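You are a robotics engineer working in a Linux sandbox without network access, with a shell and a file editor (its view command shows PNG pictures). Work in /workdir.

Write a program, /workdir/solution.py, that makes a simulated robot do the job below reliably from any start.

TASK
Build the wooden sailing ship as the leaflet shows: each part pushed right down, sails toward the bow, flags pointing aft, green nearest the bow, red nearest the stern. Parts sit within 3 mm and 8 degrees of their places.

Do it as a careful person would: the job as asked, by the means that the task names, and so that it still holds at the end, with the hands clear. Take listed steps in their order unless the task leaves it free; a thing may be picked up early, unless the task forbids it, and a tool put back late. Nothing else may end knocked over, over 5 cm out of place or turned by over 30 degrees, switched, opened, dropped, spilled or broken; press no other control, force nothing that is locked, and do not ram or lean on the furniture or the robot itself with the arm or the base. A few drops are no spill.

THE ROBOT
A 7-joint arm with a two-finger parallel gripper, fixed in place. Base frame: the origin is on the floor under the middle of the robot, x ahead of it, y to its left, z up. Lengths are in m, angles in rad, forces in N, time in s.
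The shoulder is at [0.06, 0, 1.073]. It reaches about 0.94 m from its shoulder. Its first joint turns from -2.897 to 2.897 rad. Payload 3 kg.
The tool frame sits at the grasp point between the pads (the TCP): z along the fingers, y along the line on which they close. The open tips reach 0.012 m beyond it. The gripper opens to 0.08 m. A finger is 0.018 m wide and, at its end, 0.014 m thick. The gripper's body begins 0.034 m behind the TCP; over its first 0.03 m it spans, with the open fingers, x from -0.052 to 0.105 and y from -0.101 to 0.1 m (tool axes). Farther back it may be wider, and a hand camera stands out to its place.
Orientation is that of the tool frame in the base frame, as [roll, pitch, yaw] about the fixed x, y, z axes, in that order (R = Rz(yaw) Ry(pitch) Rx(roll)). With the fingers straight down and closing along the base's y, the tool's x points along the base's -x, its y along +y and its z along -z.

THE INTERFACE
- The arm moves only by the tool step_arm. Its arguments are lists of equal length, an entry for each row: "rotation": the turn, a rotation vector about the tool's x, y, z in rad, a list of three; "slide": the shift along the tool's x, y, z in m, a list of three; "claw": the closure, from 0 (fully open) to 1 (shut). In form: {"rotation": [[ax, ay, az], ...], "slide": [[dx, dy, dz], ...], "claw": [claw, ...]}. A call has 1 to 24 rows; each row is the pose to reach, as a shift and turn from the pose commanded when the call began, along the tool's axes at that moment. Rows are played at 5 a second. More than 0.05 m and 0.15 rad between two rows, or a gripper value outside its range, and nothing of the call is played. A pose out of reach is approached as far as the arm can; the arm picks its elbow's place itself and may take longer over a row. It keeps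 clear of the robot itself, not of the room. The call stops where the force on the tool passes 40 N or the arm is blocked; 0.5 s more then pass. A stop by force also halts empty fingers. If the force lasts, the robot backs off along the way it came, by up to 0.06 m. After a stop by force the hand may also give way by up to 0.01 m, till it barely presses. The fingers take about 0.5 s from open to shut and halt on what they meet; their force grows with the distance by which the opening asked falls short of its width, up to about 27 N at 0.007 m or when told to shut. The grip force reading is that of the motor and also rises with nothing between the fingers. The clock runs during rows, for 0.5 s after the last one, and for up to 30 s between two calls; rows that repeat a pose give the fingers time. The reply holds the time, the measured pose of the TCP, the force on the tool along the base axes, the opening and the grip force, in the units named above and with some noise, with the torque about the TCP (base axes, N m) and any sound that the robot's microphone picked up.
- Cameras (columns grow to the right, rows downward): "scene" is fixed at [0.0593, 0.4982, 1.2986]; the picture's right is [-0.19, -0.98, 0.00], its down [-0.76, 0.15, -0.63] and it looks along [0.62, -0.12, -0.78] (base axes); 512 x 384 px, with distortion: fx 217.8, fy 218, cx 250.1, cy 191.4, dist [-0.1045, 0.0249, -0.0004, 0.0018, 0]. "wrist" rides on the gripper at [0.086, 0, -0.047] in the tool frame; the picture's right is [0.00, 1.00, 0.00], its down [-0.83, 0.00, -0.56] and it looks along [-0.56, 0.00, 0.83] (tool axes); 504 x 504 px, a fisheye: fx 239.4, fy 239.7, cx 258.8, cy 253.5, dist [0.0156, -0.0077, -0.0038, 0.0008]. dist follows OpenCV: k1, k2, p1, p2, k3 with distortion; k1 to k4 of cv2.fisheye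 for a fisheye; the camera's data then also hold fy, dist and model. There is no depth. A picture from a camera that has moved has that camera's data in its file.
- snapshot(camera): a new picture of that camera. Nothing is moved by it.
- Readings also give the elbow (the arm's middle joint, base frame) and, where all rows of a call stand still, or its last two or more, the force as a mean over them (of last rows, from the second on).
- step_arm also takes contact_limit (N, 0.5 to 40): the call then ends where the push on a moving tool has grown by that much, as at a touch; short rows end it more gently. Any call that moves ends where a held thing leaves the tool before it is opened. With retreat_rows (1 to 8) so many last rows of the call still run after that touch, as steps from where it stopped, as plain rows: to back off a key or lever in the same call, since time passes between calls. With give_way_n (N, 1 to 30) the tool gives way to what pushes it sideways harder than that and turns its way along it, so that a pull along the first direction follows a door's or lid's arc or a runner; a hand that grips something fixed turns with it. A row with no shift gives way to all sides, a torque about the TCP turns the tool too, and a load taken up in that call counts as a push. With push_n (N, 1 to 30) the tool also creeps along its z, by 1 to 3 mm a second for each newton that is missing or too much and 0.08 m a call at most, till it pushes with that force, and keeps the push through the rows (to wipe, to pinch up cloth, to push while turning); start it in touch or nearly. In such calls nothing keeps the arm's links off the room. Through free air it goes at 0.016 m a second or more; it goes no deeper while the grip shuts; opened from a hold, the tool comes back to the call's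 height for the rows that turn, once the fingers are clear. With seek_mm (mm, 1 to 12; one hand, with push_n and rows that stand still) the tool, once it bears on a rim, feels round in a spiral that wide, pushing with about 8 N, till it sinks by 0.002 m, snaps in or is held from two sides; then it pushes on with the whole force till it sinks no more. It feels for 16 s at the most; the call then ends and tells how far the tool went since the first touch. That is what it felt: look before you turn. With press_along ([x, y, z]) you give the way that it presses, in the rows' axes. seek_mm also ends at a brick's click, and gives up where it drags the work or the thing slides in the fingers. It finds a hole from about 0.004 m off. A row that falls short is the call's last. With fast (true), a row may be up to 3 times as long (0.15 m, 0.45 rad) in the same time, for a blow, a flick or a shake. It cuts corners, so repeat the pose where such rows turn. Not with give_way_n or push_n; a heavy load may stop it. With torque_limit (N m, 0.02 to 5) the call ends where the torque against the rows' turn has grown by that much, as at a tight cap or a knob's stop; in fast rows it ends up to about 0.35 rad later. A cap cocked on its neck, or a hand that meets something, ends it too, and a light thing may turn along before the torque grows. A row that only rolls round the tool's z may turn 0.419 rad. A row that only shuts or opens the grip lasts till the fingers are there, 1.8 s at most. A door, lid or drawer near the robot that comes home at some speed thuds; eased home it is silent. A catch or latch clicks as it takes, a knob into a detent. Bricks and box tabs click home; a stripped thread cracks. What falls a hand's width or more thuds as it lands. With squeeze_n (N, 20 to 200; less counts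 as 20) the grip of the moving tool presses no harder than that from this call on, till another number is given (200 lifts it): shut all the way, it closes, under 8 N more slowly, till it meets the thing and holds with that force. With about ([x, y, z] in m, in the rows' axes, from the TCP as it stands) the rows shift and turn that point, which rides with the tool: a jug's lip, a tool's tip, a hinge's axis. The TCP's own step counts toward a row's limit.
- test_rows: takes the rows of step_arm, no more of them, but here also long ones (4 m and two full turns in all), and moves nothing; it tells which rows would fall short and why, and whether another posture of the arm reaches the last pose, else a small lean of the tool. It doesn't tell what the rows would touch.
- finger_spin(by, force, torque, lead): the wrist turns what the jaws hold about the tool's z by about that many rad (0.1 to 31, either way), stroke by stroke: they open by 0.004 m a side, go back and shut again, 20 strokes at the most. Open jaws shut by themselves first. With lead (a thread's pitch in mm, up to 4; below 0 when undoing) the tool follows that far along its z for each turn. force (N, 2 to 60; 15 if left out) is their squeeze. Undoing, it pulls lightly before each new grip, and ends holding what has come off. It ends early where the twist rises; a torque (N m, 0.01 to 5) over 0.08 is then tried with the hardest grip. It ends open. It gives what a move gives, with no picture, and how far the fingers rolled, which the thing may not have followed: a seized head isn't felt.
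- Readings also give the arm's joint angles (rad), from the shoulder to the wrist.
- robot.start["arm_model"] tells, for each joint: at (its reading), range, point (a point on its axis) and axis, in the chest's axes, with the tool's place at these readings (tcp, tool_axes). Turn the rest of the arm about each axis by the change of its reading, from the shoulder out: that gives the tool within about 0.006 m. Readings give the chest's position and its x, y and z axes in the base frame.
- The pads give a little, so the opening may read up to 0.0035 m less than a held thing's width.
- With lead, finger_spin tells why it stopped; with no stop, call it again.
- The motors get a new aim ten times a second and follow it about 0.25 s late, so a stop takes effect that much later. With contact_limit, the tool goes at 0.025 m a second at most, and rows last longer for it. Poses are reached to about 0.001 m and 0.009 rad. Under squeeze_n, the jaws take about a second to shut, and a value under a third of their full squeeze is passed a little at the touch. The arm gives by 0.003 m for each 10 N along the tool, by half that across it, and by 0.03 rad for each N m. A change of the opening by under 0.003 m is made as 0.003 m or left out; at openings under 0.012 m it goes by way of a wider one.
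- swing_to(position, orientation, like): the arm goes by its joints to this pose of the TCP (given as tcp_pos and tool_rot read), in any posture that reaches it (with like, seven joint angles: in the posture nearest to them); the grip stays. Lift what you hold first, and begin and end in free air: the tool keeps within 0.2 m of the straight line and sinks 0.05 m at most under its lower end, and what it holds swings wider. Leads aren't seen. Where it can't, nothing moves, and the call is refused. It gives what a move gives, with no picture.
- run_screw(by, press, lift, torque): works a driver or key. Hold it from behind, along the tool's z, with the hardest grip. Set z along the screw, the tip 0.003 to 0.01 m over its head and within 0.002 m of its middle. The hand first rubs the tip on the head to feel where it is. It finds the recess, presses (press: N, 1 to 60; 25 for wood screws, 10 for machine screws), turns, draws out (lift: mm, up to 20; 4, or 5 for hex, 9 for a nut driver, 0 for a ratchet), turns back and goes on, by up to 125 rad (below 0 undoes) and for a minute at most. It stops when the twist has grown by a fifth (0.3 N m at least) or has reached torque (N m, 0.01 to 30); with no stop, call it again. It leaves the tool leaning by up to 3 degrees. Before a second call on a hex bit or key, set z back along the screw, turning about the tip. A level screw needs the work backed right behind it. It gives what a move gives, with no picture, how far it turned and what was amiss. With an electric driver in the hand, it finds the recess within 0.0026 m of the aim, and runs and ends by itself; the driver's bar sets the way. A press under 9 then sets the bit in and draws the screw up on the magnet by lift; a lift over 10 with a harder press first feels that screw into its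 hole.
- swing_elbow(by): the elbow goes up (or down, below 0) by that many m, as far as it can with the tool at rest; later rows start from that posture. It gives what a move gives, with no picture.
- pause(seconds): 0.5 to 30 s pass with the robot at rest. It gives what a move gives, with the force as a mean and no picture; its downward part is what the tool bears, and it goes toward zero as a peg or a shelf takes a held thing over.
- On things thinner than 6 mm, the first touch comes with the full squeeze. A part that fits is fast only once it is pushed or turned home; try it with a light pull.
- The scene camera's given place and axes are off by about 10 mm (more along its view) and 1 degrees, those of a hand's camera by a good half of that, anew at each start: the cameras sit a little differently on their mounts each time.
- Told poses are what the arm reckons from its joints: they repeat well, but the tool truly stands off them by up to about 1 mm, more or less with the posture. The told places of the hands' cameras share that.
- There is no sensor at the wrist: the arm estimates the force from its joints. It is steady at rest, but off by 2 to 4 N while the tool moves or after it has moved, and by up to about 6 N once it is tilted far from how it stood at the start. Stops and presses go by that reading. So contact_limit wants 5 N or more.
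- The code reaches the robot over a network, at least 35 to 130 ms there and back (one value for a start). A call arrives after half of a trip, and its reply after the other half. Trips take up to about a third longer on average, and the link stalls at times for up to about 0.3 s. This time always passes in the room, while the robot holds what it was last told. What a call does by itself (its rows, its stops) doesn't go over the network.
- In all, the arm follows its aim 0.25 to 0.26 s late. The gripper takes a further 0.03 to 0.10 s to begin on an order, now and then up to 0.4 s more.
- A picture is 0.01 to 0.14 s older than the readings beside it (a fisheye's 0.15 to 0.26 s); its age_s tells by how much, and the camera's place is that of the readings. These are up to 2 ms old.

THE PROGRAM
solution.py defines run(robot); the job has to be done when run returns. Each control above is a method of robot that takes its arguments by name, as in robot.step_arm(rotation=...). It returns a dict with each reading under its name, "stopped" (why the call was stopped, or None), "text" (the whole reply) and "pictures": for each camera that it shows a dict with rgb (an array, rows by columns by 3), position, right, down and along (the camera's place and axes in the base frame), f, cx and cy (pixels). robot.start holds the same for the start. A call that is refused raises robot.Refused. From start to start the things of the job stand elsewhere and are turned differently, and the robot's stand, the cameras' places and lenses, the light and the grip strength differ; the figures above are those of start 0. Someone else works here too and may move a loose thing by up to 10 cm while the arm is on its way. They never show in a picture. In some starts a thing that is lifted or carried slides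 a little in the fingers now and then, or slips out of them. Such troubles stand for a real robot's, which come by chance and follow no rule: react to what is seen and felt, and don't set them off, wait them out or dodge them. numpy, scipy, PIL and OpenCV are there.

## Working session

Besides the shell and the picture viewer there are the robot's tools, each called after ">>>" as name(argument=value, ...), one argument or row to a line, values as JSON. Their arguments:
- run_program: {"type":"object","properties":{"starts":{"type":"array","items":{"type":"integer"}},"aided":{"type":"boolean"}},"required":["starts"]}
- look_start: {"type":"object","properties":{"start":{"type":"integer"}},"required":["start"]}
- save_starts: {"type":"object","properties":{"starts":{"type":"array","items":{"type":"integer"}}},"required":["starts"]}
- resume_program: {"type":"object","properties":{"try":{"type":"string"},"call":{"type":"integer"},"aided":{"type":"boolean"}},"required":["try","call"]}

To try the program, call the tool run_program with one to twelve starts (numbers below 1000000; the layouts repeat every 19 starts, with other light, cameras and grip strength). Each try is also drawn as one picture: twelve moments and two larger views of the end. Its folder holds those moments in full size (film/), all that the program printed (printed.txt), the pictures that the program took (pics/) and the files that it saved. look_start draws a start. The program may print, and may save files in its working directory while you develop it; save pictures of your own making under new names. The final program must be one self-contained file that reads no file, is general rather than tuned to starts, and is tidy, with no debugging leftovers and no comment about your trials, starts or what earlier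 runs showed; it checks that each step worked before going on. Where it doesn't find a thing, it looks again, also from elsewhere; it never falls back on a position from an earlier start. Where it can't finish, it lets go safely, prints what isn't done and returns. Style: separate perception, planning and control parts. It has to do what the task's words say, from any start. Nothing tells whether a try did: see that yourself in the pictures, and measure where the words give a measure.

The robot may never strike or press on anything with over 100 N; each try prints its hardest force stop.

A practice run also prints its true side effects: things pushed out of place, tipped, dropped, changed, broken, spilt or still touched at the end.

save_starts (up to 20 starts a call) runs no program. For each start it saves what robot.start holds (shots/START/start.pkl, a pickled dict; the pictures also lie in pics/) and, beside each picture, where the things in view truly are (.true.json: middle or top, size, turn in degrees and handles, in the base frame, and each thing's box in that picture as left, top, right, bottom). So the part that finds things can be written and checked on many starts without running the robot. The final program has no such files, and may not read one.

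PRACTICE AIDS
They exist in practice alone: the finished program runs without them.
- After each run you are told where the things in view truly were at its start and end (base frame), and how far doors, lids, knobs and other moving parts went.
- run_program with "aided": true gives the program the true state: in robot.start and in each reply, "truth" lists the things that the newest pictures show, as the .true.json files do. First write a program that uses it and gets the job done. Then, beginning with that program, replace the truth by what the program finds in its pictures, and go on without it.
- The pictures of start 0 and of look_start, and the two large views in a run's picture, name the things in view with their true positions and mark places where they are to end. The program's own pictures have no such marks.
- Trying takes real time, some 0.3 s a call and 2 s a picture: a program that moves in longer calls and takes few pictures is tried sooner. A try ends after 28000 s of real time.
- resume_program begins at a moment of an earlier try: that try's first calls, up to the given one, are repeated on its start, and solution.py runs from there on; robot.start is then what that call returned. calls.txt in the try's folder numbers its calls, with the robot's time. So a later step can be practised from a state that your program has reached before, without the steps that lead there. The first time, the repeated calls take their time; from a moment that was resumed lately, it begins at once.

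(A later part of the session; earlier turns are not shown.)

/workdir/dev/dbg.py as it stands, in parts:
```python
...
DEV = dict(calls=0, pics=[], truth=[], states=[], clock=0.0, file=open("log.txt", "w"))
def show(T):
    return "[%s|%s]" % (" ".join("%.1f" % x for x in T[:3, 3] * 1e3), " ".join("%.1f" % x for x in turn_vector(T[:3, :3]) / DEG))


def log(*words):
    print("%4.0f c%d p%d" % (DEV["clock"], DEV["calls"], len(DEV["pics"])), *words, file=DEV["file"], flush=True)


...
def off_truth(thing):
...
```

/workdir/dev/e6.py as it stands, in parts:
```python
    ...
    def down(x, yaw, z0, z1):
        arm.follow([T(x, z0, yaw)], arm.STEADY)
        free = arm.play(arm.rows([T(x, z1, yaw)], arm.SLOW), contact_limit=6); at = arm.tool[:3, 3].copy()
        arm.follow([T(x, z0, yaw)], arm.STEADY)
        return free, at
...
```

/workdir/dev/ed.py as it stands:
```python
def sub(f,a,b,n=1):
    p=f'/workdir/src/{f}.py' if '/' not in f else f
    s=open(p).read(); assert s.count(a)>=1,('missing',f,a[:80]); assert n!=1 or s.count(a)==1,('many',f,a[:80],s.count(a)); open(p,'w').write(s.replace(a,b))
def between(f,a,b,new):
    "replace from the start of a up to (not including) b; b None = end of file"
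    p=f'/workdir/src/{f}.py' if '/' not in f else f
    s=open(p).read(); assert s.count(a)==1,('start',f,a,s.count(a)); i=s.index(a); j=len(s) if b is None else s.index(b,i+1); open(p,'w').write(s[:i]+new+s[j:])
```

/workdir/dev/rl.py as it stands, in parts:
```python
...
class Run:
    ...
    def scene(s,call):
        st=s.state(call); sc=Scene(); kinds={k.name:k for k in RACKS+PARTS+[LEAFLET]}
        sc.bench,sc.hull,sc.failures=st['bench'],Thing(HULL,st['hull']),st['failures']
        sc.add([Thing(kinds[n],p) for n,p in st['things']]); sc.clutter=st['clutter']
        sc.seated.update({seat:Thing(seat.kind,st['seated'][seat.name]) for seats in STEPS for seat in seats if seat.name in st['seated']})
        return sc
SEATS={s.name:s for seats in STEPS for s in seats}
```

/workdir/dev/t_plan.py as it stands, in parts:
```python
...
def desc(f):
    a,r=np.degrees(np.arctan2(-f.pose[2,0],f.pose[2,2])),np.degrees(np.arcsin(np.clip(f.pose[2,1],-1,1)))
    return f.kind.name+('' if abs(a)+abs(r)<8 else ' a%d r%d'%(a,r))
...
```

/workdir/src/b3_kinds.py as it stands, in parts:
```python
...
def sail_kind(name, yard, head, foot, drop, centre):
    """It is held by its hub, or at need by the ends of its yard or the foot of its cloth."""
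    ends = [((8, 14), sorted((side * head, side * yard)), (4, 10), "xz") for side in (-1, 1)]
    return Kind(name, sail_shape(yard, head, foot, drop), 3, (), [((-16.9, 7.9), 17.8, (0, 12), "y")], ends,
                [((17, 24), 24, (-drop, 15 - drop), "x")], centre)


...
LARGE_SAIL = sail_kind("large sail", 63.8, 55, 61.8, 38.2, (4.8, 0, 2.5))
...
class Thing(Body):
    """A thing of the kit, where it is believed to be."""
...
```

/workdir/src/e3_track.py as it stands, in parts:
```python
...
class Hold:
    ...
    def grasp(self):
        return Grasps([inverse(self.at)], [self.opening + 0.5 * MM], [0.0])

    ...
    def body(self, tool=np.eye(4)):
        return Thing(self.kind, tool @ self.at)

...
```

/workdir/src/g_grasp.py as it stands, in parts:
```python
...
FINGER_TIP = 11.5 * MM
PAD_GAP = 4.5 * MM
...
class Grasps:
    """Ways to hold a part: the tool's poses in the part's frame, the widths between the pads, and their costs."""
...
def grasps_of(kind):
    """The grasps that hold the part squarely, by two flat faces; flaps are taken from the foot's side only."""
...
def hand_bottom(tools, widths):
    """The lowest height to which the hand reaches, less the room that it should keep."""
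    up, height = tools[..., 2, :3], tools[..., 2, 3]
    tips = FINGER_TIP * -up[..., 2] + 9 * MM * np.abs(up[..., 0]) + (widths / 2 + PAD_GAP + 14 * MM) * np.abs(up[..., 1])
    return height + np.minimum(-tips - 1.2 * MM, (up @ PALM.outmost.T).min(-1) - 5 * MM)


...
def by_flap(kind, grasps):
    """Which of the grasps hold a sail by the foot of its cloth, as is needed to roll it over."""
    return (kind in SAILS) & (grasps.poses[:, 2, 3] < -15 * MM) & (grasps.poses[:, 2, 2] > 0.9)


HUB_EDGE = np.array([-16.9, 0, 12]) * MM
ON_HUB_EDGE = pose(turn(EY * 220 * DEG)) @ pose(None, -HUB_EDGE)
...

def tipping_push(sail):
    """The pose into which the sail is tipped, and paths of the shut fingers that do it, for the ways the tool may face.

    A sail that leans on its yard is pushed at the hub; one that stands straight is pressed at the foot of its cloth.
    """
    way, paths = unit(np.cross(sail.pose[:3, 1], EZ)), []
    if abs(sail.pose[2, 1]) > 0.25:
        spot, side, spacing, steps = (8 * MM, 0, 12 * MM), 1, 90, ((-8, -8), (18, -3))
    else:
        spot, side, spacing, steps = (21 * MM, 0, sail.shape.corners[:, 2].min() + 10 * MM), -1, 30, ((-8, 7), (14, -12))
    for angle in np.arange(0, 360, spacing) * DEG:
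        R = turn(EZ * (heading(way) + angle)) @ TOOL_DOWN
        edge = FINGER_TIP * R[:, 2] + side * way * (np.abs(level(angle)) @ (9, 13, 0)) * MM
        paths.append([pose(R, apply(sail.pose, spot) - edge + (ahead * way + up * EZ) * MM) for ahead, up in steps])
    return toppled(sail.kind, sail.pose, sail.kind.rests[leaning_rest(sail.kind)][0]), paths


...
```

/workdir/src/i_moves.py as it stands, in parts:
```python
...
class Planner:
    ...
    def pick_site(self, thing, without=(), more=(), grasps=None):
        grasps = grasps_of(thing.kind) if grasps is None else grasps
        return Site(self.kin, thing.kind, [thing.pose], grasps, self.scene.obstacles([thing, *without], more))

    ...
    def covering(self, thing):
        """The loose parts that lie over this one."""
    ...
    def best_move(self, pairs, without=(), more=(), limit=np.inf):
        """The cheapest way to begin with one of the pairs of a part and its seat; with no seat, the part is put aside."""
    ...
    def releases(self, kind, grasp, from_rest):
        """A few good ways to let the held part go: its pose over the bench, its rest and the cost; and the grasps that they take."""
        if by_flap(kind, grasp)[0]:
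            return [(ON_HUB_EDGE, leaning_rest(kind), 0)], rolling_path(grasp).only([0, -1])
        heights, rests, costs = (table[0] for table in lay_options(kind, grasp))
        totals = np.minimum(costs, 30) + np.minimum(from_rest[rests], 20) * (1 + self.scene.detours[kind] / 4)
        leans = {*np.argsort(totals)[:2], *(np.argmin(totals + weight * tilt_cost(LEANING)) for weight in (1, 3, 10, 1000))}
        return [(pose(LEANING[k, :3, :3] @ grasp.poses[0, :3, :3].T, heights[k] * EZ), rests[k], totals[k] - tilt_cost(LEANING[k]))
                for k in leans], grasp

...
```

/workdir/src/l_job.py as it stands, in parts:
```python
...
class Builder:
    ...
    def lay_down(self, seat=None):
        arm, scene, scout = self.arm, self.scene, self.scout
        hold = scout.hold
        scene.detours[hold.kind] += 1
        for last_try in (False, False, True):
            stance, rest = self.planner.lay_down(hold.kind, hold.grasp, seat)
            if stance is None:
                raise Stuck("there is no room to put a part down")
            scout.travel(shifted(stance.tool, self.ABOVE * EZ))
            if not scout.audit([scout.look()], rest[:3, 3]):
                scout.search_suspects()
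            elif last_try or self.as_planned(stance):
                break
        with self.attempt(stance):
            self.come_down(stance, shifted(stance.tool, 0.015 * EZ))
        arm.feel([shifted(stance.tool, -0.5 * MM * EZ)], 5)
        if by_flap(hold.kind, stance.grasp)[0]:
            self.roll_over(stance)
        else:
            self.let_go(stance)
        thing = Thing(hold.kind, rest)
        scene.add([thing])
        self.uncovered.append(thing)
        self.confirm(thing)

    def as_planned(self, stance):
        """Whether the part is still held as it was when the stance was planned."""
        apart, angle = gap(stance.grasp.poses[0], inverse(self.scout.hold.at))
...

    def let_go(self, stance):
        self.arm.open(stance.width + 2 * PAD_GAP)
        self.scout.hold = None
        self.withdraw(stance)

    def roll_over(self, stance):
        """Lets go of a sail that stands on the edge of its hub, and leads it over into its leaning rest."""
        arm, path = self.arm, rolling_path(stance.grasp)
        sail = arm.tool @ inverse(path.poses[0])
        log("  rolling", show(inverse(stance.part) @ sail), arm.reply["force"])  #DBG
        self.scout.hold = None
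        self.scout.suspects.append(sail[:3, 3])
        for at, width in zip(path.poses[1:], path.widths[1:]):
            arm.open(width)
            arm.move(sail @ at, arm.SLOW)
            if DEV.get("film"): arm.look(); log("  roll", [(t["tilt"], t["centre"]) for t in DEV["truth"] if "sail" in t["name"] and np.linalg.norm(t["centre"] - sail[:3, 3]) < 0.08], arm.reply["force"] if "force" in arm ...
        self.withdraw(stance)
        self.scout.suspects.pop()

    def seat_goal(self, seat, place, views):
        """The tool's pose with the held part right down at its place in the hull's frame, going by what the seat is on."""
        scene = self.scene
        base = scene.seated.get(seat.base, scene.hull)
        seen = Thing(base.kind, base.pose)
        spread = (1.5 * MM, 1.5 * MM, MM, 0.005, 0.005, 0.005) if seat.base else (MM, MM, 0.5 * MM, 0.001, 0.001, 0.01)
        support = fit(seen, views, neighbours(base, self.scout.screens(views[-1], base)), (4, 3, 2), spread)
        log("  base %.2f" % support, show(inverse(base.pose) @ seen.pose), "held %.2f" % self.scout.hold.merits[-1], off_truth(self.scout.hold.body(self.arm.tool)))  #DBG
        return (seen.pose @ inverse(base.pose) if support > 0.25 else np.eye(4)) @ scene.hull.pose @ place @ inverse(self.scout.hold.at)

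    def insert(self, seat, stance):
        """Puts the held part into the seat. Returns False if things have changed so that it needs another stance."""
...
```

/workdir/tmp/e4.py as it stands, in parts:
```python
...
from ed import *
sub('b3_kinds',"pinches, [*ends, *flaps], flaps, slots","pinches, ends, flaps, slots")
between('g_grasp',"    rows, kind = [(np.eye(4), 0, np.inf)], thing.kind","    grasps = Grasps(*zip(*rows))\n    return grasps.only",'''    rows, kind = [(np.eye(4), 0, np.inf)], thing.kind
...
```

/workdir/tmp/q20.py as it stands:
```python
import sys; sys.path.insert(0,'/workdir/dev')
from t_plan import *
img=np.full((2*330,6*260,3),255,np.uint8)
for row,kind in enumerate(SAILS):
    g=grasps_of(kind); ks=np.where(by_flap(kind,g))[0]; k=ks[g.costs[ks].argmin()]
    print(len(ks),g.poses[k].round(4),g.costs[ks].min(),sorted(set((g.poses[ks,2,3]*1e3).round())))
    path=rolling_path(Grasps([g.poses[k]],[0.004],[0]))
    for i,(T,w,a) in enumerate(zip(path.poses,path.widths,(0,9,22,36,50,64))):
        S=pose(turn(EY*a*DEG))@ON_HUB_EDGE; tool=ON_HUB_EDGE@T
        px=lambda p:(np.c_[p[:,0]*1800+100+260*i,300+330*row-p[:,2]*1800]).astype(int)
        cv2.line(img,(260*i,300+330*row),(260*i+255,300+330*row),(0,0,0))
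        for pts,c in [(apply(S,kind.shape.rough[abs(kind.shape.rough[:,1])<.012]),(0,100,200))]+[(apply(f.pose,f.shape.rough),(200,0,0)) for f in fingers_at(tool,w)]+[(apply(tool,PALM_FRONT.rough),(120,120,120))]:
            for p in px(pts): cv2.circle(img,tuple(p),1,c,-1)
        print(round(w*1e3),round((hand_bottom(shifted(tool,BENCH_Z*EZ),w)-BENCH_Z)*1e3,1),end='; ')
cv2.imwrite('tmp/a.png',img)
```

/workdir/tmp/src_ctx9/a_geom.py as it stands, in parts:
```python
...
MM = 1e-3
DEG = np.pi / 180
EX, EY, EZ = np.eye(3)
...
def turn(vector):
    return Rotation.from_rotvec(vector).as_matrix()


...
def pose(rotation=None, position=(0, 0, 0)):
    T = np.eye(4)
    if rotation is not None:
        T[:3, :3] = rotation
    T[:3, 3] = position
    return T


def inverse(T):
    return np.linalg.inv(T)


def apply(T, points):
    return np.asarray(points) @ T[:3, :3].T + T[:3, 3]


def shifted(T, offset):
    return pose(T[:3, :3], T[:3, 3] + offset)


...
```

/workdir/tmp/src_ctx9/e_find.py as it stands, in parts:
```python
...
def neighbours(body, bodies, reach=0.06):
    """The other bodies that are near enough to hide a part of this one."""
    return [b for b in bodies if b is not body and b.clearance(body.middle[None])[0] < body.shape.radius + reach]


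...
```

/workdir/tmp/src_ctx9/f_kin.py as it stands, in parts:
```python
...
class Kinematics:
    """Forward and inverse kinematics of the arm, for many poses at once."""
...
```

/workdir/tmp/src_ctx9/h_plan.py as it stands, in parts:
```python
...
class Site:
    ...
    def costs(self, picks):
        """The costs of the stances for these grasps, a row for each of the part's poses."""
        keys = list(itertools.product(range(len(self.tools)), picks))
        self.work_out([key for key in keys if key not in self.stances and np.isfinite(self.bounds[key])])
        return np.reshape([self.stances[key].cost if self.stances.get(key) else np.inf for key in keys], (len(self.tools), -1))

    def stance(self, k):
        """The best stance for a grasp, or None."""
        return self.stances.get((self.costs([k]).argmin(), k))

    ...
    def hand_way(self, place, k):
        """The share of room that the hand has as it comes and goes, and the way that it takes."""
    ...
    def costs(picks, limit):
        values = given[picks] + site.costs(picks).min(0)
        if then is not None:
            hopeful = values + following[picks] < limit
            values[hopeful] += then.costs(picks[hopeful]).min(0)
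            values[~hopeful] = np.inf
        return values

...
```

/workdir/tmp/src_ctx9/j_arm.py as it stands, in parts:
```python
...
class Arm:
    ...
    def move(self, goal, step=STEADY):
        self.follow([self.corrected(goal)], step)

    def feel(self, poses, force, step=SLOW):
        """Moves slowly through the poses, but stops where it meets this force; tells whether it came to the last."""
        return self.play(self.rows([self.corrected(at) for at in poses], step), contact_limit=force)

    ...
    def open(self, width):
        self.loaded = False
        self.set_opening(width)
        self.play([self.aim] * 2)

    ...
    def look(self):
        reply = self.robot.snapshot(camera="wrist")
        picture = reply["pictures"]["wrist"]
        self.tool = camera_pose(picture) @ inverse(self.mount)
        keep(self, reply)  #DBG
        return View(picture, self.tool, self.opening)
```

>>> run_program(
  starts=[134,135,145,148,150],
  aided=true,
)

```text
start 134: the program ran to its end; ended at 237 s after 165 calls; force stops 0; side effects: none; picture: runs/025_start134/film.png
truly, at the start (base frame, m): ship hull middle [0.352, 0.564, 0.791], turned -38.0 degrees; ship cabin middle [0.155, 0.529, 0.759], turned -160.0 degrees; ship helm middle [-0.086, 0.754, 0.759], turned -3.0 degrees; lifeboat middle [0.446, 0.304, 0.748], turned -44.0 degrees; model cannon middle [0.242, 0.325, 0.751], turned 34.0 degrees; model cannon middle [0.199, 0.419, 0.751], turned -173.0 degrees; short mast middle [0.099, 0.82, 0.803], turned -44.0 degrees; large sail middle [-0.008, 0.708, 0.772], turned -91.0 degrees; topmast middle [0.649, 0.345, 0.783], turned -65.0 degrees; small sail middle [0.298, 0.239, 0.748], turned -165.0 degrees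; red flag middle [0.378, 0.358, 0.758], turned 28.0 degrees; long mast middle [0.062, 0.854, 0.813], turned -44.0 degrees; large sail middle [-0.011, 0.645, 0.784], turned -43.0 degrees; topmast middle [0.344, 0.412, 0.783], turned -94.0 degrees; small sail middle [0.453, 0.207, 0.779], turned -42.0 degrees; yellow flag middle [0.288, 0.356, 0.758], turned 148.0 degrees
truly, at the end (base frame, m): ship hull middle [0.352, 0.564, 0.791], turned -38.0 degrees; ship cabin middle [0.155, 0.529, 0.759], turned -160.0 degrees; ship helm middle [-0.086, 0.754, 0.759], turned -3.0 degrees; lifeboat middle [0.446, 0.304, 0.748], turned -44.0 degrees; model cannon middle [0.242, 0.325, 0.751], turned 34.0 degrees; model cannon middle [0.199, 0.419, 0.751], turned -173.0 degrees; short mast middle [0.099, 0.82, 0.803], turned -44.0 degrees; large sail middle [0.227, 0.429, 0.754], turned 176.0 degrees; topmast middle [0.649, 0.345, 0.783], turned -65.0 degrees; small sail middle [0.298, 0.239, 0.748], turned -165.0 degrees; red flag middle [0.378, 0.358, 0.758], turned 28.0 degrees; long mast middle [0.062, 0.854, 0.813], turned -44.0 degrees; large sail middle [-0.011, 0.645, 0.784], turned -43.0 degrees; topmast middle [0.459, 0.385, 0.783], turned -60.0 degrees; small sail middle [0.453, 0.207, 0.779], turned -42.0 degrees; yellow flag middle [0.305, 0.363, 0.758], turned -120.0 degrees
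Not fitted: cabin, lifeboat, helm, cannon to starboard, cannon to port, short mast at the bow, long mast in the middle, short mast at the stern, large sail at the bow, large sail in the middle, large sail at the stern, topmast at the bow, topmast in the middle, topmast at the stern, small sail at the bow, small sail in the middle, small sail at the stern, green flag, yellow flag, red flag

start 135: the program ran to its end; ended at 195 s after 135 calls; force stops 0; side effects: kit mizzen small is still touched; picture: runs/025_start135/film.png
truly, at the start (base frame, m): ship hull middle [0.427, 0.492, 0.791], turned -45.0 degrees; ship cabin middle [0.19, 0.432, 0.759], turned 163.0 degrees; ship helm middle [0.514, 0.605, 0.759], turned 90.0 degrees; lifeboat middle [0.37, 0.381, 0.748], turned 141.0 degrees; model cannon middle [0.337, 0.305, 0.751], turned -113.0 degrees; model cannon middle [0.451, 0.261, 0.751], turned -170.0 degrees; short mast middle [0.226, 0.766, 0.803], turned -68.0 degrees; large sail middle [0.069, 0.694, 0.784], turned -55.0 degrees; topmast middle [0.659, 0.459, 0.783], turned 115.0 degrees; small sail middle [0.358, 0.196, 0.761], turned 110.0 degrees; red flag middle [0.409, 0.304, 0.758], turned -11.0 degrees; long mast middle [0.207, 0.813, 0.813], turned -68.0 degrees; large sail middle [0.1, 0.649, 0.784], turned -55.0 degrees; topmast middle [0.702, 0.29, 0.783], turned 83.0 degrees; small sail middle [0.517, 0.147, 0.779], turned -34.0 degrees; yellow flag middle [0.208, 0.566, 0.758], turned -90.0 degrees
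truly, at the end (base frame, m): ship hull middle [0.427, 0.492, 0.791], turned -45.0 degrees; ship cabin middle [0.19, 0.432, 0.759], turned 163.0 degrees; ship helm middle [0.514, 0.605, 0.759], turned 90.0 degrees; lifeboat middle [0.37, 0.381, 0.748], turned 141.0 degrees; model cannon middle [0.337, 0.305, 0.751], turned -113.0 degrees; model cannon middle [0.451, 0.261, 0.751], turned -170.0 degrees; short mast middle [0.226, 0.766, 0.803], turned -68.0 degrees; large sail middle [0.069, 0.694, 0.784], turned -55.0 degrees; topmast middle [0.659, 0.459, 0.783], turned 115.0 degrees; small sail middle [0.43, 0.234, 1.051], turned 123.0 degrees; red flag middle [0.409, 0.304, 0.758], turned -11.0 degrees; long mast middle [0.207, 0.813, 0.813], turned -68.0 degrees; large sail middle [0.1, 0.649, 0.784], turned -55.0 degrees; topmast middle [0.702, 0.29, 0.783], turned 83.0 degrees; small sail middle [0.517, 0.147, 0.779], turned -34.0 degrees; yellow flag middle [0.208, 0.566, 0.758], turned -90.0 degrees
Stopped, as there is no room to put a part down.
Not fitted: cabin, lifeboat, helm, cannon to starboard, cannon to port, short mast at the bow, long mast in the middle, short mast at the stern, large sail at the bow, large sail in the middle, large sail at the stern, topmast at the bow, topmast in the middle, topmast at the stern, small sail at the bow, small sail in the middle, small sail at the stern, green flag, yellow flag, red flag

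start 145: the program ran to its end; ended at 269 s after 166 calls; force stops 0; side effects: none; picture: runs/025_start145/film.png
truly, at the start (base frame, m): ship hull middle [0.52, 0.542, 0.791], turned -51.0 degrees; ship cabin middle [0.312, 0.493, 0.759], turned 47.0 degrees; ship helm middle [0.22, 0.476, 0.759], turned 28.0 degrees; lifeboat middle [0.241, 0.652, 0.748], turned 175.0 degrees; model cannon middle [0.501, 0.157, 0.751], turned -49.0 degrees; model cannon middle [0.493, 0.424, 0.751], turned -180.0 degrees; short mast middle [0.312, 0.791, 0.803], turned -33.0 degrees; large sail middle [0.109, 0.762, 0.766], turned 151.0 degrees; topmast middle [0.712, 0.357, 0.783], turned 4.0 degrees; small sail middle [0.488, 0.247, 0.748], turned 107.0 degrees; red flag middle [0.411, 0.471, 0.758], turned -135.0 degrees; long mast middle [0.27, 0.819, 0.813], turned -33.0 degrees; large sail middle [0.156, 0.63, 0.784], turned -35.0 degrees; topmast middle [0.561, 0.094, 0.783], turned -135.0 degrees; small sail middle [0.614, 0.171, 0.779], turned -45.0 degrees; yellow flag middle [0.286, 0.427, 0.758], turned -164.0 degrees
truly, at the end (base frame, m): ship hull middle [0.52, 0.542, 0.791], turned -51.0 degrees; ship cabin middle [0.312, 0.493, 0.759], turned 47.0 degrees; ship helm middle [0.22, 0.476, 0.759], turned 28.0 degrees; lifeboat middle [0.241, 0.652, 0.748], turned 175.0 degrees; model cannon middle [0.501, 0.157, 0.751], turned -49.0 degrees; model cannon middle [0.493, 0.424, 0.751], turned -180.0 degrees; short mast middle [0.312, 0.791, 0.803], turned -33.0 degrees; large sail middle [0.424, 0.349, 0.752], turned -92.0 degrees; topmast middle [0.712, 0.357, 0.783], turned 4.0 degrees; small sail middle [0.488, 0.247,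 0.748], turned 107.0 degrees; red flag middle [0.411, 0.471, 0.758], turned -135.0 degrees; long mast middle [0.27, 0.819, 0.813], turned -33.0 degrees; large sail middle [0.733, 0.262, 0.747], turned 148.0 degrees; topmast middle [0.561, 0.094, 0.783], turned -135.0 degrees; small sail middle [0.614, 0.171, 0.779], turned -45.0 degrees; yellow flag middle [0.286, 0.427, 0.758], turned -164.0 degrees
Not fitted: cabin, lifeboat, helm, cannon to starboard, cannon to port, short mast at the bow, long mast in the middle, short mast at the stern, large sail at the bow, large sail in the middle, large sail at the stern, topmast at the bow, topmast in the middle, topmast at the stern, small sail at the bow, small sail in the middle, small sail at the stern, green flag, yellow flag, red flag

start 148: the program ran to its end; ended at 190 s after 126 calls; force stops 0; side effects: kit mizzen small is still touched; picture: runs/025_start148/film.png
truly, at the start (base frame, m): ship hull middle [0.453, 0.409, 0.791], turned -45.0 degrees; ship cabin middle [0.164, 0.444, 0.759], turned 102.0 degrees; ship helm middle [0.424, 0.257, 0.759], turned 114.0 degrees; lifeboat middle [0.245, 0.318, 0.748], turned -148.0 degrees; model cannon middle [0.476, 0.241, 0.751], turned 54.0 degrees; model cannon middle [0.676, 0.226, 0.751], turned -169.0 degrees; short mast middle [0.268, 0.671, 0.803], turned -72.0 degrees; large sail middle [0.132, 0.689, 0.766], turned -167.0 degrees; topmast middle [0.378, 0.303, 0.783], turned -143.0 degrees; small sail middle [0.365, 0.159, 0.761], turned 103.0 degrees; red flag middle [0.398, 0.353, 0.758], turned -50.0 degrees; long mast middle [0.253, 0.718, 0.813], turned -72.0 degrees; large sail middle [0.042, 0.531, 0.784], turned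 -27.0 degrees; topmast middle [0.616, 0.406, 0.783], turned -153.0 degrees; small sail middle [0.554, 0.086, 0.779], turned -33.0 degrees; yellow flag middle [0.237, 0.486, 0.758], turned -130.0 degrees
truly, at the end (base frame, m): ship hull middle [0.453, 0.409, 0.791], turned -45.0 degrees; ship cabin middle [0.164, 0.444, 0.759], turned 102.0 degrees; ship helm middle [0.424, 0.257, 0.759], turned 114.0 degrees; lifeboat middle [0.245, 0.318, 0.748], turned -148.0 degrees; model cannon middle [0.476, 0.241, 0.751], turned 54.0 degrees; model cannon middle [0.676, 0.226, 0.751], turned -169.0 degrees; short mast middle [0.268, 0.671, 0.803], turned -72.0 degrees; large sail middle [0.722, 0.328, 0.747], turned 119.0 degrees; topmast middle [0.378, 0.303, 0.783], turned -143.0 degrees; small sail middle [0.429, 0.231, 1.053], turned -67.0 degrees; red flag middle [0.398, 0.353, 0.758], turned -50.0 degrees; long mast middle [0.253, 0.718, 0.813], turned -72.0 degrees; large sail middle [0.042, 0.531, 0.784], turned -27.0 degrees; topmast middle [0.616, 0.406, 0.783], turned -153.0 degrees; small sail middle [0.554, 0.086, 0.779], turned -33.0 degrees; yellow flag middle [0.237, 0.486, 0.758], turned -130.0 degrees
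Stopped, as there is no room to put a part down.
Not fitted: cabin, lifeboat, helm, cannon to starboard, cannon to port, short mast at the bow, long mast in the middle, short mast at the stern, large sail at the bow, large sail in the middle, large sail at the stern, topmast at the bow, topmast in the middle, topmast at the stern, small sail at the bow, small sail in the middle, small sail at the stern, green flag, yellow flag, red flag

start 150: the program ran to its end; ended at 279 s after 181 calls; force stops 0; side effects: none; picture: runs/025_start150/film.png
truly, at the start (base frame, m): ship hull middle [0.504, 0.514, 0.791], turned -44.0 degrees; ship cabin middle [0.232, 0.437, 0.759], turned 2.0 degrees; ship helm middle [0.485, 0.296, 0.759], turned -143.0 degrees; lifeboat middle [0.148, 0.534, 0.748], turned 33.0 degrees; model cannon middle [0.426, 0.389, 0.751], turned 21.0 degrees; model cannon middle [0.763, 0.378, 0.751], turned 154.0 degrees; short mast middle [0.291, 0.786, 0.803], turned -52.0 degrees; large sail middle [0.165, 0.71, 0.747], turned 127.0 degrees; topmast middle [0.671, 0.247, 0.783], turned 148.0 degrees; small sail middle [0.545, 0.312, 0.748], turned 47.0 degrees; red flag middle [0.389, 0.276, 0.758], turned 114.0 degrees; long mast middle [0.26, 0.825, 0.813], turned -52.0 degrees; large sail middle [0.188, 0.608, 0.784], turned -30.0 degrees; topmast middle [0.853, 0.367, 0.783], turned -136.0 degrees; small sail middle [0.517, 0.16, 0.761], turned 42.0 degrees; yellow flag middle [0.325, 0.412, 0.758], turned 156.0 degrees
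truly, at the end (base frame, m): ship hull middle [0.504, 0.514, 0.791], turned -44.0 degrees; ship cabin middle [0.232, 0.437, 0.759], turned 2.0 degrees; ship helm middle [0.485, 0.296, 0.759], turned -143.0 degrees; lifeboat middle [0.148, 0.534, 0.748], turned 33.0 degrees; model cannon middle [0.426, 0.389, 0.751], turned 21.0 degrees; model cannon middle [0.763, 0.378, 0.751], turned 154.0 degrees; short mast middle [0.291, 0.786, 0.803], turned -52.0 degrees; large sail middle [0.165, 0.71, 0.747], turned 127.0 degrees; topmast middle [0.671, 0.247, 0.783], turned 148.0 degrees; small sail middle [0.545, 0.312, 0.748], turned 47.0 degrees; red flag middle [0.389, 0.276, 0.758], turned 114.0 degrees; long mast middle [0.26, 0.825, 0.813], turned -52.0 degrees; large sail middle [0.188, 0.608, 0.784], turned -30.0 degrees; topmast middle [0.853, 0.367, 0.783], turned -136.0 degrees; small sail middle [0.78, 0.283, 0.761], turned 58.0 degrees; yellow flag middle [0.325, 0.412, 0.758], turned 156.0 degrees
Not fitted: cabin, lifeboat, helm, cannon to starboard, cannon to port, short mast at the bow, long mast in the middle, short mast at the stern, large sail at the bow, large sail in the middle, large sail at the stern, topmast at the bow, topmast in the middle, topmast at the stern, small sail at the bow, small sail in the middle, small sail at the stern, green flag, yellow flag, red flag
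```

```bash
cd /workdir; for s in 134 135 145 148 150; do echo == $s; grep -E "MOVE|laid|found|TROUBLE|tipped|miss|SLID|TOUCH|roll|DONE|held|Trace|Error" runs/025_start$s/log.txt | cut -c1-150 | head -34; done
```

```text
== 134
  82 c66 p32 found 23 lacking []
  82 c66 p32 MOVE large sail a-165 r8@-9,710 -> large sail in the middle  6.0 w7 tilt 14
 130 c82 p38   held 0.91 askew [-2.0 0.9 -1.7|-0.7 1.4 -0.7] T(-1 0 2) y-1 t166/162
 143 c88 p39   rolling [0.5 -0.2 -0.5|0.1 0.2 -0.0] [1.0, -2.4, -0.6]
 145 c91 p40   roll [(135, [0.257, 0.427, 0.773])] [0.0, -1.6, -0.8]
 148 c94 p41   roll [(120, [0.248, 0.427, 0.771])] [1.4, -1.5, -1.1]
 151 c97 p42   roll [(90, [0.235, 0.428, 0.761])] [-0.2, -0.4, -1.0]
 154 c100 p43   roll [(88, [0.234, 0.428, 0.76])] [0.3, -0.8, -1.8]
 156 c103 p44   roll [(69, [0.228, 0.429, 0.754])] [0.5, 0.0, 4.5]
 161 c108 p46   laid large sail a-69 r0@228,429 0.52 [4.4 0.3 -0.4|-3.6 -19.2 -1.7] T(-1 0 0) y-1 t69/70
 161 c108 p46 MOVE topmast@343,413 -> None  12.7 w8 tilt 0
 180 c123 p52   held 0.87 square [-0.7 0.6 0.0|0.0 0.2 0.0] T(2 -0 0) y180 t0/0
 194 c135 p55   laid topmast@458,386 0.69 [1.0 -0.3 -0.3|0.2 -0.1 -0.1] T(1 -1 -0) y-180 t0/0
 194 c135 p55 MOVE yellow flag@288,356 -> None  9.9 w15 tilt 9
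 211 c150 p61   held 0.82 square [0.4 1.1 1.4|-0.8 0.0 -2.8] T(-0 0 0) y-3 t0/0
 229 c163 p64   laid yellow flag@305,364 0.61 [0.0 -1.5 0.2|-0.0 -0.0 -3.2] T(-0 -1 -0) y0 t0/0
 229 c163 p64 DONE large sail a-69 r0@228,429 18.12557201876741
== 135
  80 c65 p32 found 23 lacking []
  80 c65 p32 MOVE small sail a179 r0@663,156 -> small sail in the middle  6.5 w7 tilt 9
 126 c80 p38   held 0.84 askew [-1.1 0.4 -1.2|1.4 -1.5 0.5] T?
 140 c86 p39   rolling [0.6 -0.6 -0.4|0.0 -0.0 0.1] [1.5, 0.5, 4.4]
 142 c89 p40   roll [] [0.4, 0.4, 1.3]
 145 c92 p41   roll [] [1.4, 1.5, 0.2]
 147 c95 p42   roll [] [0.7, -0.2, -0.1]
 150 c98 p43   roll [] [0.0, 0.3, 1.4]
 153 c101 p44   roll [] [-1.1, 1.9, 1.7]
 159 c107 p46   laid small sail a-50 r1@534,265 0.45 [4.6 2.6 -19.0|1.9 -7.5 0.0] T?
 171 c119 p52 found ['small sail a-43 r0@531,264'] lacking []
 171 c119 p52 MOVE small sail a-179 r0@358,195 -> small sail in the middle  6.6 w7 tilt 9
 191 c134 p58   held 0.82 askew [1.1 -0.3 -2.2|1.8 -0.4 2.2] T(2 0 -1) y4 t177/178
== 145
  82 c63 p31 found 23 lacking []
  82 c63 p31 MOVE large sail@155,630 -> None  18.6 w22 tilt 15
 132 c79 p37   held 0.86 square [1.1 0.1 -1.1|-1.2 0.2 -4.7] T(1 1 -2) y1 t1/1
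 156 c92 p40   laid large sail a-50 r0@734,260 0.65 [8.1 -0.5 -8.7|-1.5 -0.1 -1.2] T(-1 2 -0) y-0 t51/51
 156 c92 p40 MOVE large sail a179 r1@110,761 -> large sail in the middle  13.5 w27 tilt 15
 181 c108 p46   held 0.84 square [-0.4 0.4 -0.3|2.0 0.4 11.6] T(-1 2 0) y-0 t178/177
 190 c111 p47   SLID 0.33 0.71 [-0.1 0.2 1.5|-0.1 5.6 -0.0] T(-2 1 0) y1 t172/169
 210 c123 p50   laid large sail a179 r-1@365,394 0.65 [1.8 -1.1 0.2|-0.3 -0.3 -2.1] T(-1 -0 1) y-2 t180/178
 210 c123 p50 MOVE large sail a179 r-1@365,394 -> large sail in the middle  7.7 w7 tilt 2
 231 c138 p56   held 0.82 askew [-0.3 -0.5 -0.7|-0.7 0.7 -0.1] T(2 0 1) y-1 t176/179
 244 c144 p57   rolling [0.3 -0.6 -1.7|0.0 -0.1 0.6] [0.4, -3.3, -0.3]
 246 c147 p58   roll [(137, [0.426, 0.382, 0.773])] [0.3, -3.0, -0.4]
 249 c150 p59   roll [(123, [0.425, 0.374, 0.772])] [-0.2, -2.9, -1.9]
 252 c153 p60   roll [(90, [0.425, 0.358, 0.761])] [-0.5, -2.2, -1.0]
 255 c156 p61   roll [(90, [0.425, 0.358, 0.761])] [-0.3, -2.4, 0.3]
 258 c159 p62   roll [(63, [0.424, 0.349, 0.752])] [-0.3, -1.6, -0.6]
 264 c165 p64   laid large sail a-63 r0@424,350 0.71 [6.7 -2.6 -4.8|-1.8 -13.1 -1.1] T(-0 -1 1) y-0 t63/64
 264 c165 p64 DONE large sail a-63 r0@424,350 17.126230364336603
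== 148
  81 c65 p32 found 23 lacking []
  81 c65 p32 MOVE large sail a-179 r1@133,688 -> large sail in the middle  5.7 w7 tilt 2
 132 c81 p38   held 0.79 askew [-0.2 -0.2 -0.8|-0.1 -0.5 -1.5] T(0 -1 3) y-1 t177/178
 144 c88 p39   rolling [0.3 -0.3 -0.3|-0.0 -0.1 0.0] [0.2, 1.3, 2.9]
 147 c91 p40   roll [(136, [0.74, 0.294, 0.773])] [0.3, 1.8, 0.7]
 150 c94 p41   roll [(123, [0.737, 0.3, 0.772])] [1.2, -0.2, 0.6]
 153 c97 p42   roll [(90, [0.729, 0.314, 0.761])] [0.2, 0.2, 0.9]
 156 c100 p43   roll [(90, [0.729, 0.314, 0.761])] [0.2, 0.9, 0.2]
 158 c103 p44   roll [(51, [0.722, 0.328, 0.747])] [0.1, 1.3, -0.1]
 164 c109 p46   laid large sail a-50 r0@722,326 0.68 [8.7 -2.4 -10.1|-0.4 -0.1 -0.5] T(-0 2 0) y-0 t51/51
 164 c109 p46 MOVE small sail a-179 r0@365,156 -> small sail in the middle  5.7 w7 tilt 9
 183 c124 p52   held 0.71 askew [0.7 0.1 -2.9|-0.9 2.7 -0.6] T(-2 -2 -2) y-2 t177/178
== 150
  87 c66 p32 found 22 lacking ['large sail']
  87 c66 p32 MOVE small sail a179 r0@515,158 -> small sail in the middle  6.3 w7 tilt 0
 134 c81 p38   held 0.89 askew [-0.5 -0.7 -1.1|0.6 0.1 -0.0] T(-1 2 1) y0 t175/180
 145 c85 p39   SLID 0.39 0.68 [1.0 -0.3 -0.6|0.0 0.5 0.0] T(-1 1 -2) y-1 t147/140
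 150 c88 p39   rolling [1.8 0.3 -1.1|-0.1 0.0 -0.0] [0.2, -0.7, 0.5]
 153 c91 p40   roll [(180, [0.75, 0.215, 0.761])] [0.8, -0.2, -0.4]
 156 c94 p41   roll [(180, [0.75, 0.215, 0.761])] [-1.2, -0.3, -0.6]
 159 c97 p42   roll [(180, [0.75, 0.215, 0.761])] [-0.5, -1.8, 1.9]
 162 c100 p43   roll [(180, [0.75, 0.215, 0.761])] [-0.6, 0.6, 0.4]
 165 c103 p44   roll [(180, [0.75, 0.215, 0.761])] [-0.1, 1.1, -0.2]
 171 c109 p46   laid small sail a-43 r0@753,257 0.01 [0.4 -0.7 -0.3|1.1 0.0 1.2] T?
 187 c122 p52 found ['small sail a-179 r0@751,216'] lacking ['large sail']
 187 c122 p52 found [] lacking ['large sail']
 187 c122 p52 MOVE small sail a-179 r0@751,216 -> small sail in the middle  6.5 w7 tilt 0
 212 c137 p58   held 0.73 askew [0.6 0.3 -2.0|-1.1 1.6 -0.3] T(1 -0 -1) y-3 t178/178
 222 c141 p59   SLID 0.25 0.66 [1.5 0.1 1.8|-0.0 -0.4 -0.0] T(-1 4 -2) y-4 t143/140
 232 c147 p60   rolling [2.1 0.0 -3.5|0.1 0.0 -0.0] [-1.2, 1.2, -0.3]
 235 c150 p61   roll [(146, [0.773, 0.271, 0.769])] [0.7, 2.8, 3.8]
 238 c153 p62   roll [(180, [0.78, 0.283, 0.761])] [-1.3, 2.2, -1.5]
 241 c156 p63   roll [(180, [0.78, 0.283, 0.761])] [-1.0, 2.1, -2.5]
 244 c159 p64   roll [(180, [0.78, 0.283, 0.761])] [-0.1, 1.6, -2.3]
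 247 c162 p65   roll [(180, [0.78, 0.283, 0.761])] [-1.3, 1.6, -0.8]
 253 c168 p67   laid small sail a-83 r0@762,236 0.04 [10.6 3.5 6.4|1.7 -40.3 0.9] T?
 268 c180 p73 found [] lacking ['large sail', 'small sail']
```

```bash
cd /workdir && python - <<'E'
import sys; sys.path.insert(0,'dev')
from ed import *
sub('b3_kinds','[((17, 24), 24, (-drop, 15 - drop), "x")], centre)','[((18.5, 24.5), 24, (-0.53 * drop - 8, -0.53 * drop + 8), "x")], centre)')
sub('b3_kinds','or the foot of its cloth','or by its cloth')
sub('g_grasp','grasps.poses[:, 2, 3] < -15 * MM','grasps.poses[:, 2, 3] < -12 * MM')
between('g_grasp','HUB_EDGE = ','def tipping_push','''def on_hub_edge(grasp):
    """The pose of a sail that hangs by its flap and stands on the back edge of its hub, tipped as far as the hand allows."""
    for angle in range(220, 200, -2):
        at = pose(turn(EY * angle * DEG)) @ pose(None, (16.9 * MM, 0, -12 * MM))
        if hand_bottom(at @ grasp.poses[0], grasp.widths[0]) > 2 * MM:
            break
    return at


def rolling_path(grasp):
    """The tool's poses and openings that roll over a sail which stands on the edge of its hub, in the sail's frame.

    The fingers open step by step, while the tip of the one on the cloth's front leads it round the edge and down.
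    """
    sail, front = on_hub_edge(grasp), np.sign(grasp.poses[0, 0, 1]) * EY / 2
    held, path = sail @ grasp.poses[0], [(grasp.poses[0], grasp.widths[0], 0)]
    tip = apply(held, front * grasp.widths[0] + FINGER_TIP * EZ)
    tips = [turn(EY * angle * DEG) @ tip for angle in (10, 23, 37, 52)] + [(x * MM, tip[1], z * MM) for x, z in ((38, 36), (51, 25))]
    for tip, width, back in zip(tips, np.multiply((13, 21, 32, 44, 50, 50), MM), range(4, 28, 4)):
        R = turn(EY * -back * DEG) @ held[:3, :3]
        path.append((inverse(sail) @ pose(R, tip - R @ (front * width + FINGER_TIP * EZ)), width, 0))
    return Grasps(*zip(*path))


''')
sub('i_moves','[(ON_HUB_EDGE, leaning_rest','[(on_hub_edge(grasp), leaning_rest')
sub('l_job','''        arm.feel([shifted(stance.tool, -0.5 * MM * EZ)], 5)
        if by_flap(hold.kind, stance.grasp)[0]:
            self.roll_over(stance)
        else:
            self.let_go(stance)
        thing = Thing(hold.kind, rest)
''','''        thing = Thing(hold.kind, rest)
        if by_flap(hold.kind, stance.grasp)[0]:
            self.roll_over(stance)
        else:
            arm.feel([shifted(stance.tool, -0.5 * MM * EZ)], 5)
            self.let_go(stance)
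''')
between('l_job','    def roll_over(self','    def seat_goal','''    def roll_over(self, stance):
        """Sets a sail on the edge of its hub, and leads it over into its leaning rest."""
        arm, path = self.arm, rolling_path(stance.grasp)
        arm.feel([shifted(stance.tool, -1.5 * MM * EZ)], 5)
        log("  rolling", show(inverse(stance.tool) @ arm.tool), arm.reply["force"], "tilt %.0f" % (np.arccos(-arm.tool[2, 2]) / DEG), off_truth(self.scout.hold.body(arm.tool)))  #DBG
        for at, width in zip(path.poses[1:], path.widths[1:]):
            arm.open(width)
            arm.move(stance.part @ at, arm.SLOW)
            if DEV.get("film"): arm.look(); log("  roll", [(t["tilt"], t["centre"]) for t in DEV["truth"] if "sail" in t["name"] and np.linalg.norm(t["centre"] - stance.part[:3, 3]) < 0.08], arm.reply["force"] if "force" in arm.reply else "")  #DBG
        self.let_go(stance, path.widths[-1])

''')
sub('l_job','''    def let_go(self, stance):
        self.arm.open(stance.width + 2 * PAD_GAP)''','''    def let_go(self, stance, width=None):
        self.arm.open(width or stance.width + 2 * PAD_GAP)''')
sub('tmp/q20.py','''    path=rolling_path(Grasps([g.poses[k]],[0.004],[0]))''','''    G=Grasps([g.poses[k]],[0.004],[0]); path=rolling_path(G); ON_HUB_EDGE=on_hub_edge(G); print('tilt',np.degrees(np.arccos(ON_HUB_EDGE[2,2])))''')
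sub('tmp/q20.py','(0,9,22,36,50,64)','(0,10,23,37,52,66,85)')
sub('tmp/q20.py','6*260','7*230');sub('tmp/q20.py','260*i','230*i',n=9);sub('tmp/q20.py','1800','1500',n=9)
E
OMP_NUM_THREADS=1 python tmp/q20.py | cut -c1-200
cat > tmp/q21.py <<'E'
import sys; sys.path.insert(0,'/workdir/dev')
from rl import *
from t_plan import desc
for start,call in ((145,165),(134,108)):
    r=Run(25,start); sc=r.scene(call); P=Planner(Kinematics(r.d['start']),sc)
    t=[t for t in sc.loose if t.kind is LARGE_SAIL and -75<np.degrees(np.arctan2(-t.pose[2,0],t.pose[2,2]))<-58][0]
    seat=SEATS['large sail in the middle']
    print(desc(t),t.lowest,[desc(o) for o in P.covering(t)], [desc(o) for o in neighbours(t,sc.things,0.01)])
    m=P.best_move([(t,seat)]); print(m.cost,m.direct)
    g=grasps_of(t.kind); s=P.pick_site(t); c=s.costs(range(len(g)))[0]; print(np.isfinite(s.bounds).sum(),np.isfinite(c).sum(),np.sort(c+g.costs)[:5])
    for k in np.argsort(c+g.costs)[:3]: print(g.costs[k],s.bounds[0,k],c[k],s.stances[0,k].joints.round(2),s.hand_way(0,k))
E
OMP_NUM_THREADS=1 python tmp/q21.py
```

```text
120 [[ 0.      1.      0.      0.0215]
 [-1.      0.      0.     -0.    ]
 [ 0.      0.      1.     -0.024 ]
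 [ 0.      0.      0.      1.    ]] 0.7266044810975465 [np.float64(-35.0), np.float64(-34.0), np.float64(-33.0), np.float64(-32.0), np.float64(-31.0), np.float64(-30.0), np.float64(-29.0), np.float64(
4 7.7; 14 12.3; 24 18.9; 36 18.3; 46 13.7; 46 11.4; 118 [[ 0.      1.      0.      0.0215]
 [-1.      0.      0.     -0.    ]
 [ 0.      0.      1.     -0.0205]
 [ 0.      0.      0.      1.    ]] 0.7506745565762007 [np.float64(-31.0), np.float64(-30.0), np.float64(-29.0), np.float64(-28.0), np.float64(-27.0), np.float64(-26.0), np.float64(-25.0), np.float64(
4 5.1; 14 10.0; 24 17.3; 36 17.5; 46 13.7; 46 12.3; 
large sail a-63 r0 0.740020915834144 ['green flag'] ['small sail a-43 r0', 'green flag', 'topmast', 'cannon']
2.126230364336604 True
94 54 [0.96010011 0.97719503 0.97827017 0.97849752 1.00721322]
0.5697156957416195 0.053483646643976056 0.3903844173081911 [ 0.84  0.57 -0.02  2.17 -0.19  0.54 -0.54] (np.float32(0.63290286), array([0.00021278, 0.00505699, 0.02956994]))
0.5229820210630585 0.053483646643976056 0.4542130048402346 [ 0.84  0.57 -0.02  2.17 -0.19  0.54 -0.54] (np.float32(0.5996355), array([0.00021278, 0.00505699, 0.02956994]))
0.3818752841151631 0.1985136121626594 0.5963948861577851 [ 0.87  0.61 -0.02  2.07 -0.29  0.74 -0.45] (np.float32(0.982184), array([0.00037417, 0.00961758, 0.02841412]))
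large sail a-69 r0 0.740314512672864 ['green flag'] ['green flag', 'cannon', 'yellow flag', 'cannon']
6.273529110962135 False
78 16 [1.82324728 1.87558639 1.87877072 1.97410548 2.03933301]
1.2044555569548379 0.0028143599827185686 0.6187917203650848 [ 1.16  0.47 -0.03  2.46 -0.11  0.2   1.31] (np.float32(0.8302957), array([0., 0., 0.]))
1.3213105024542275 0.0028143599827185686 0.5542758895289602 [ 1.16  0.46 -0.03  2.46 -0.11  0.2   1.31] (1, array([0., 0., 0.]))
1.2921737673309859 0.0028143599827185686 0.5865969481510618 [ 1.16  0.47 -0.03  2.46 -0.11  0.2   1.31] (np.float32(0.95529854), array([0., 0., 0.]))Traceback (most recent call last):
  File "<stdin>", line 6, in <module>
  File "/workdir/dev/ed.py", line 7, in between
    s=open(p).read(); assert s.count(a)==1,('start',f,a,s.count(a)); i=s.index(a); j=len(s) if b is None else s.index(b,i+1); open(p,'w').write(s[:i]+new+s[j:])
                             ^^^^^^^^^^^^^
AssertionError: ('start', 'g_grasp', 'HUB_EDGE = ', 2)
```

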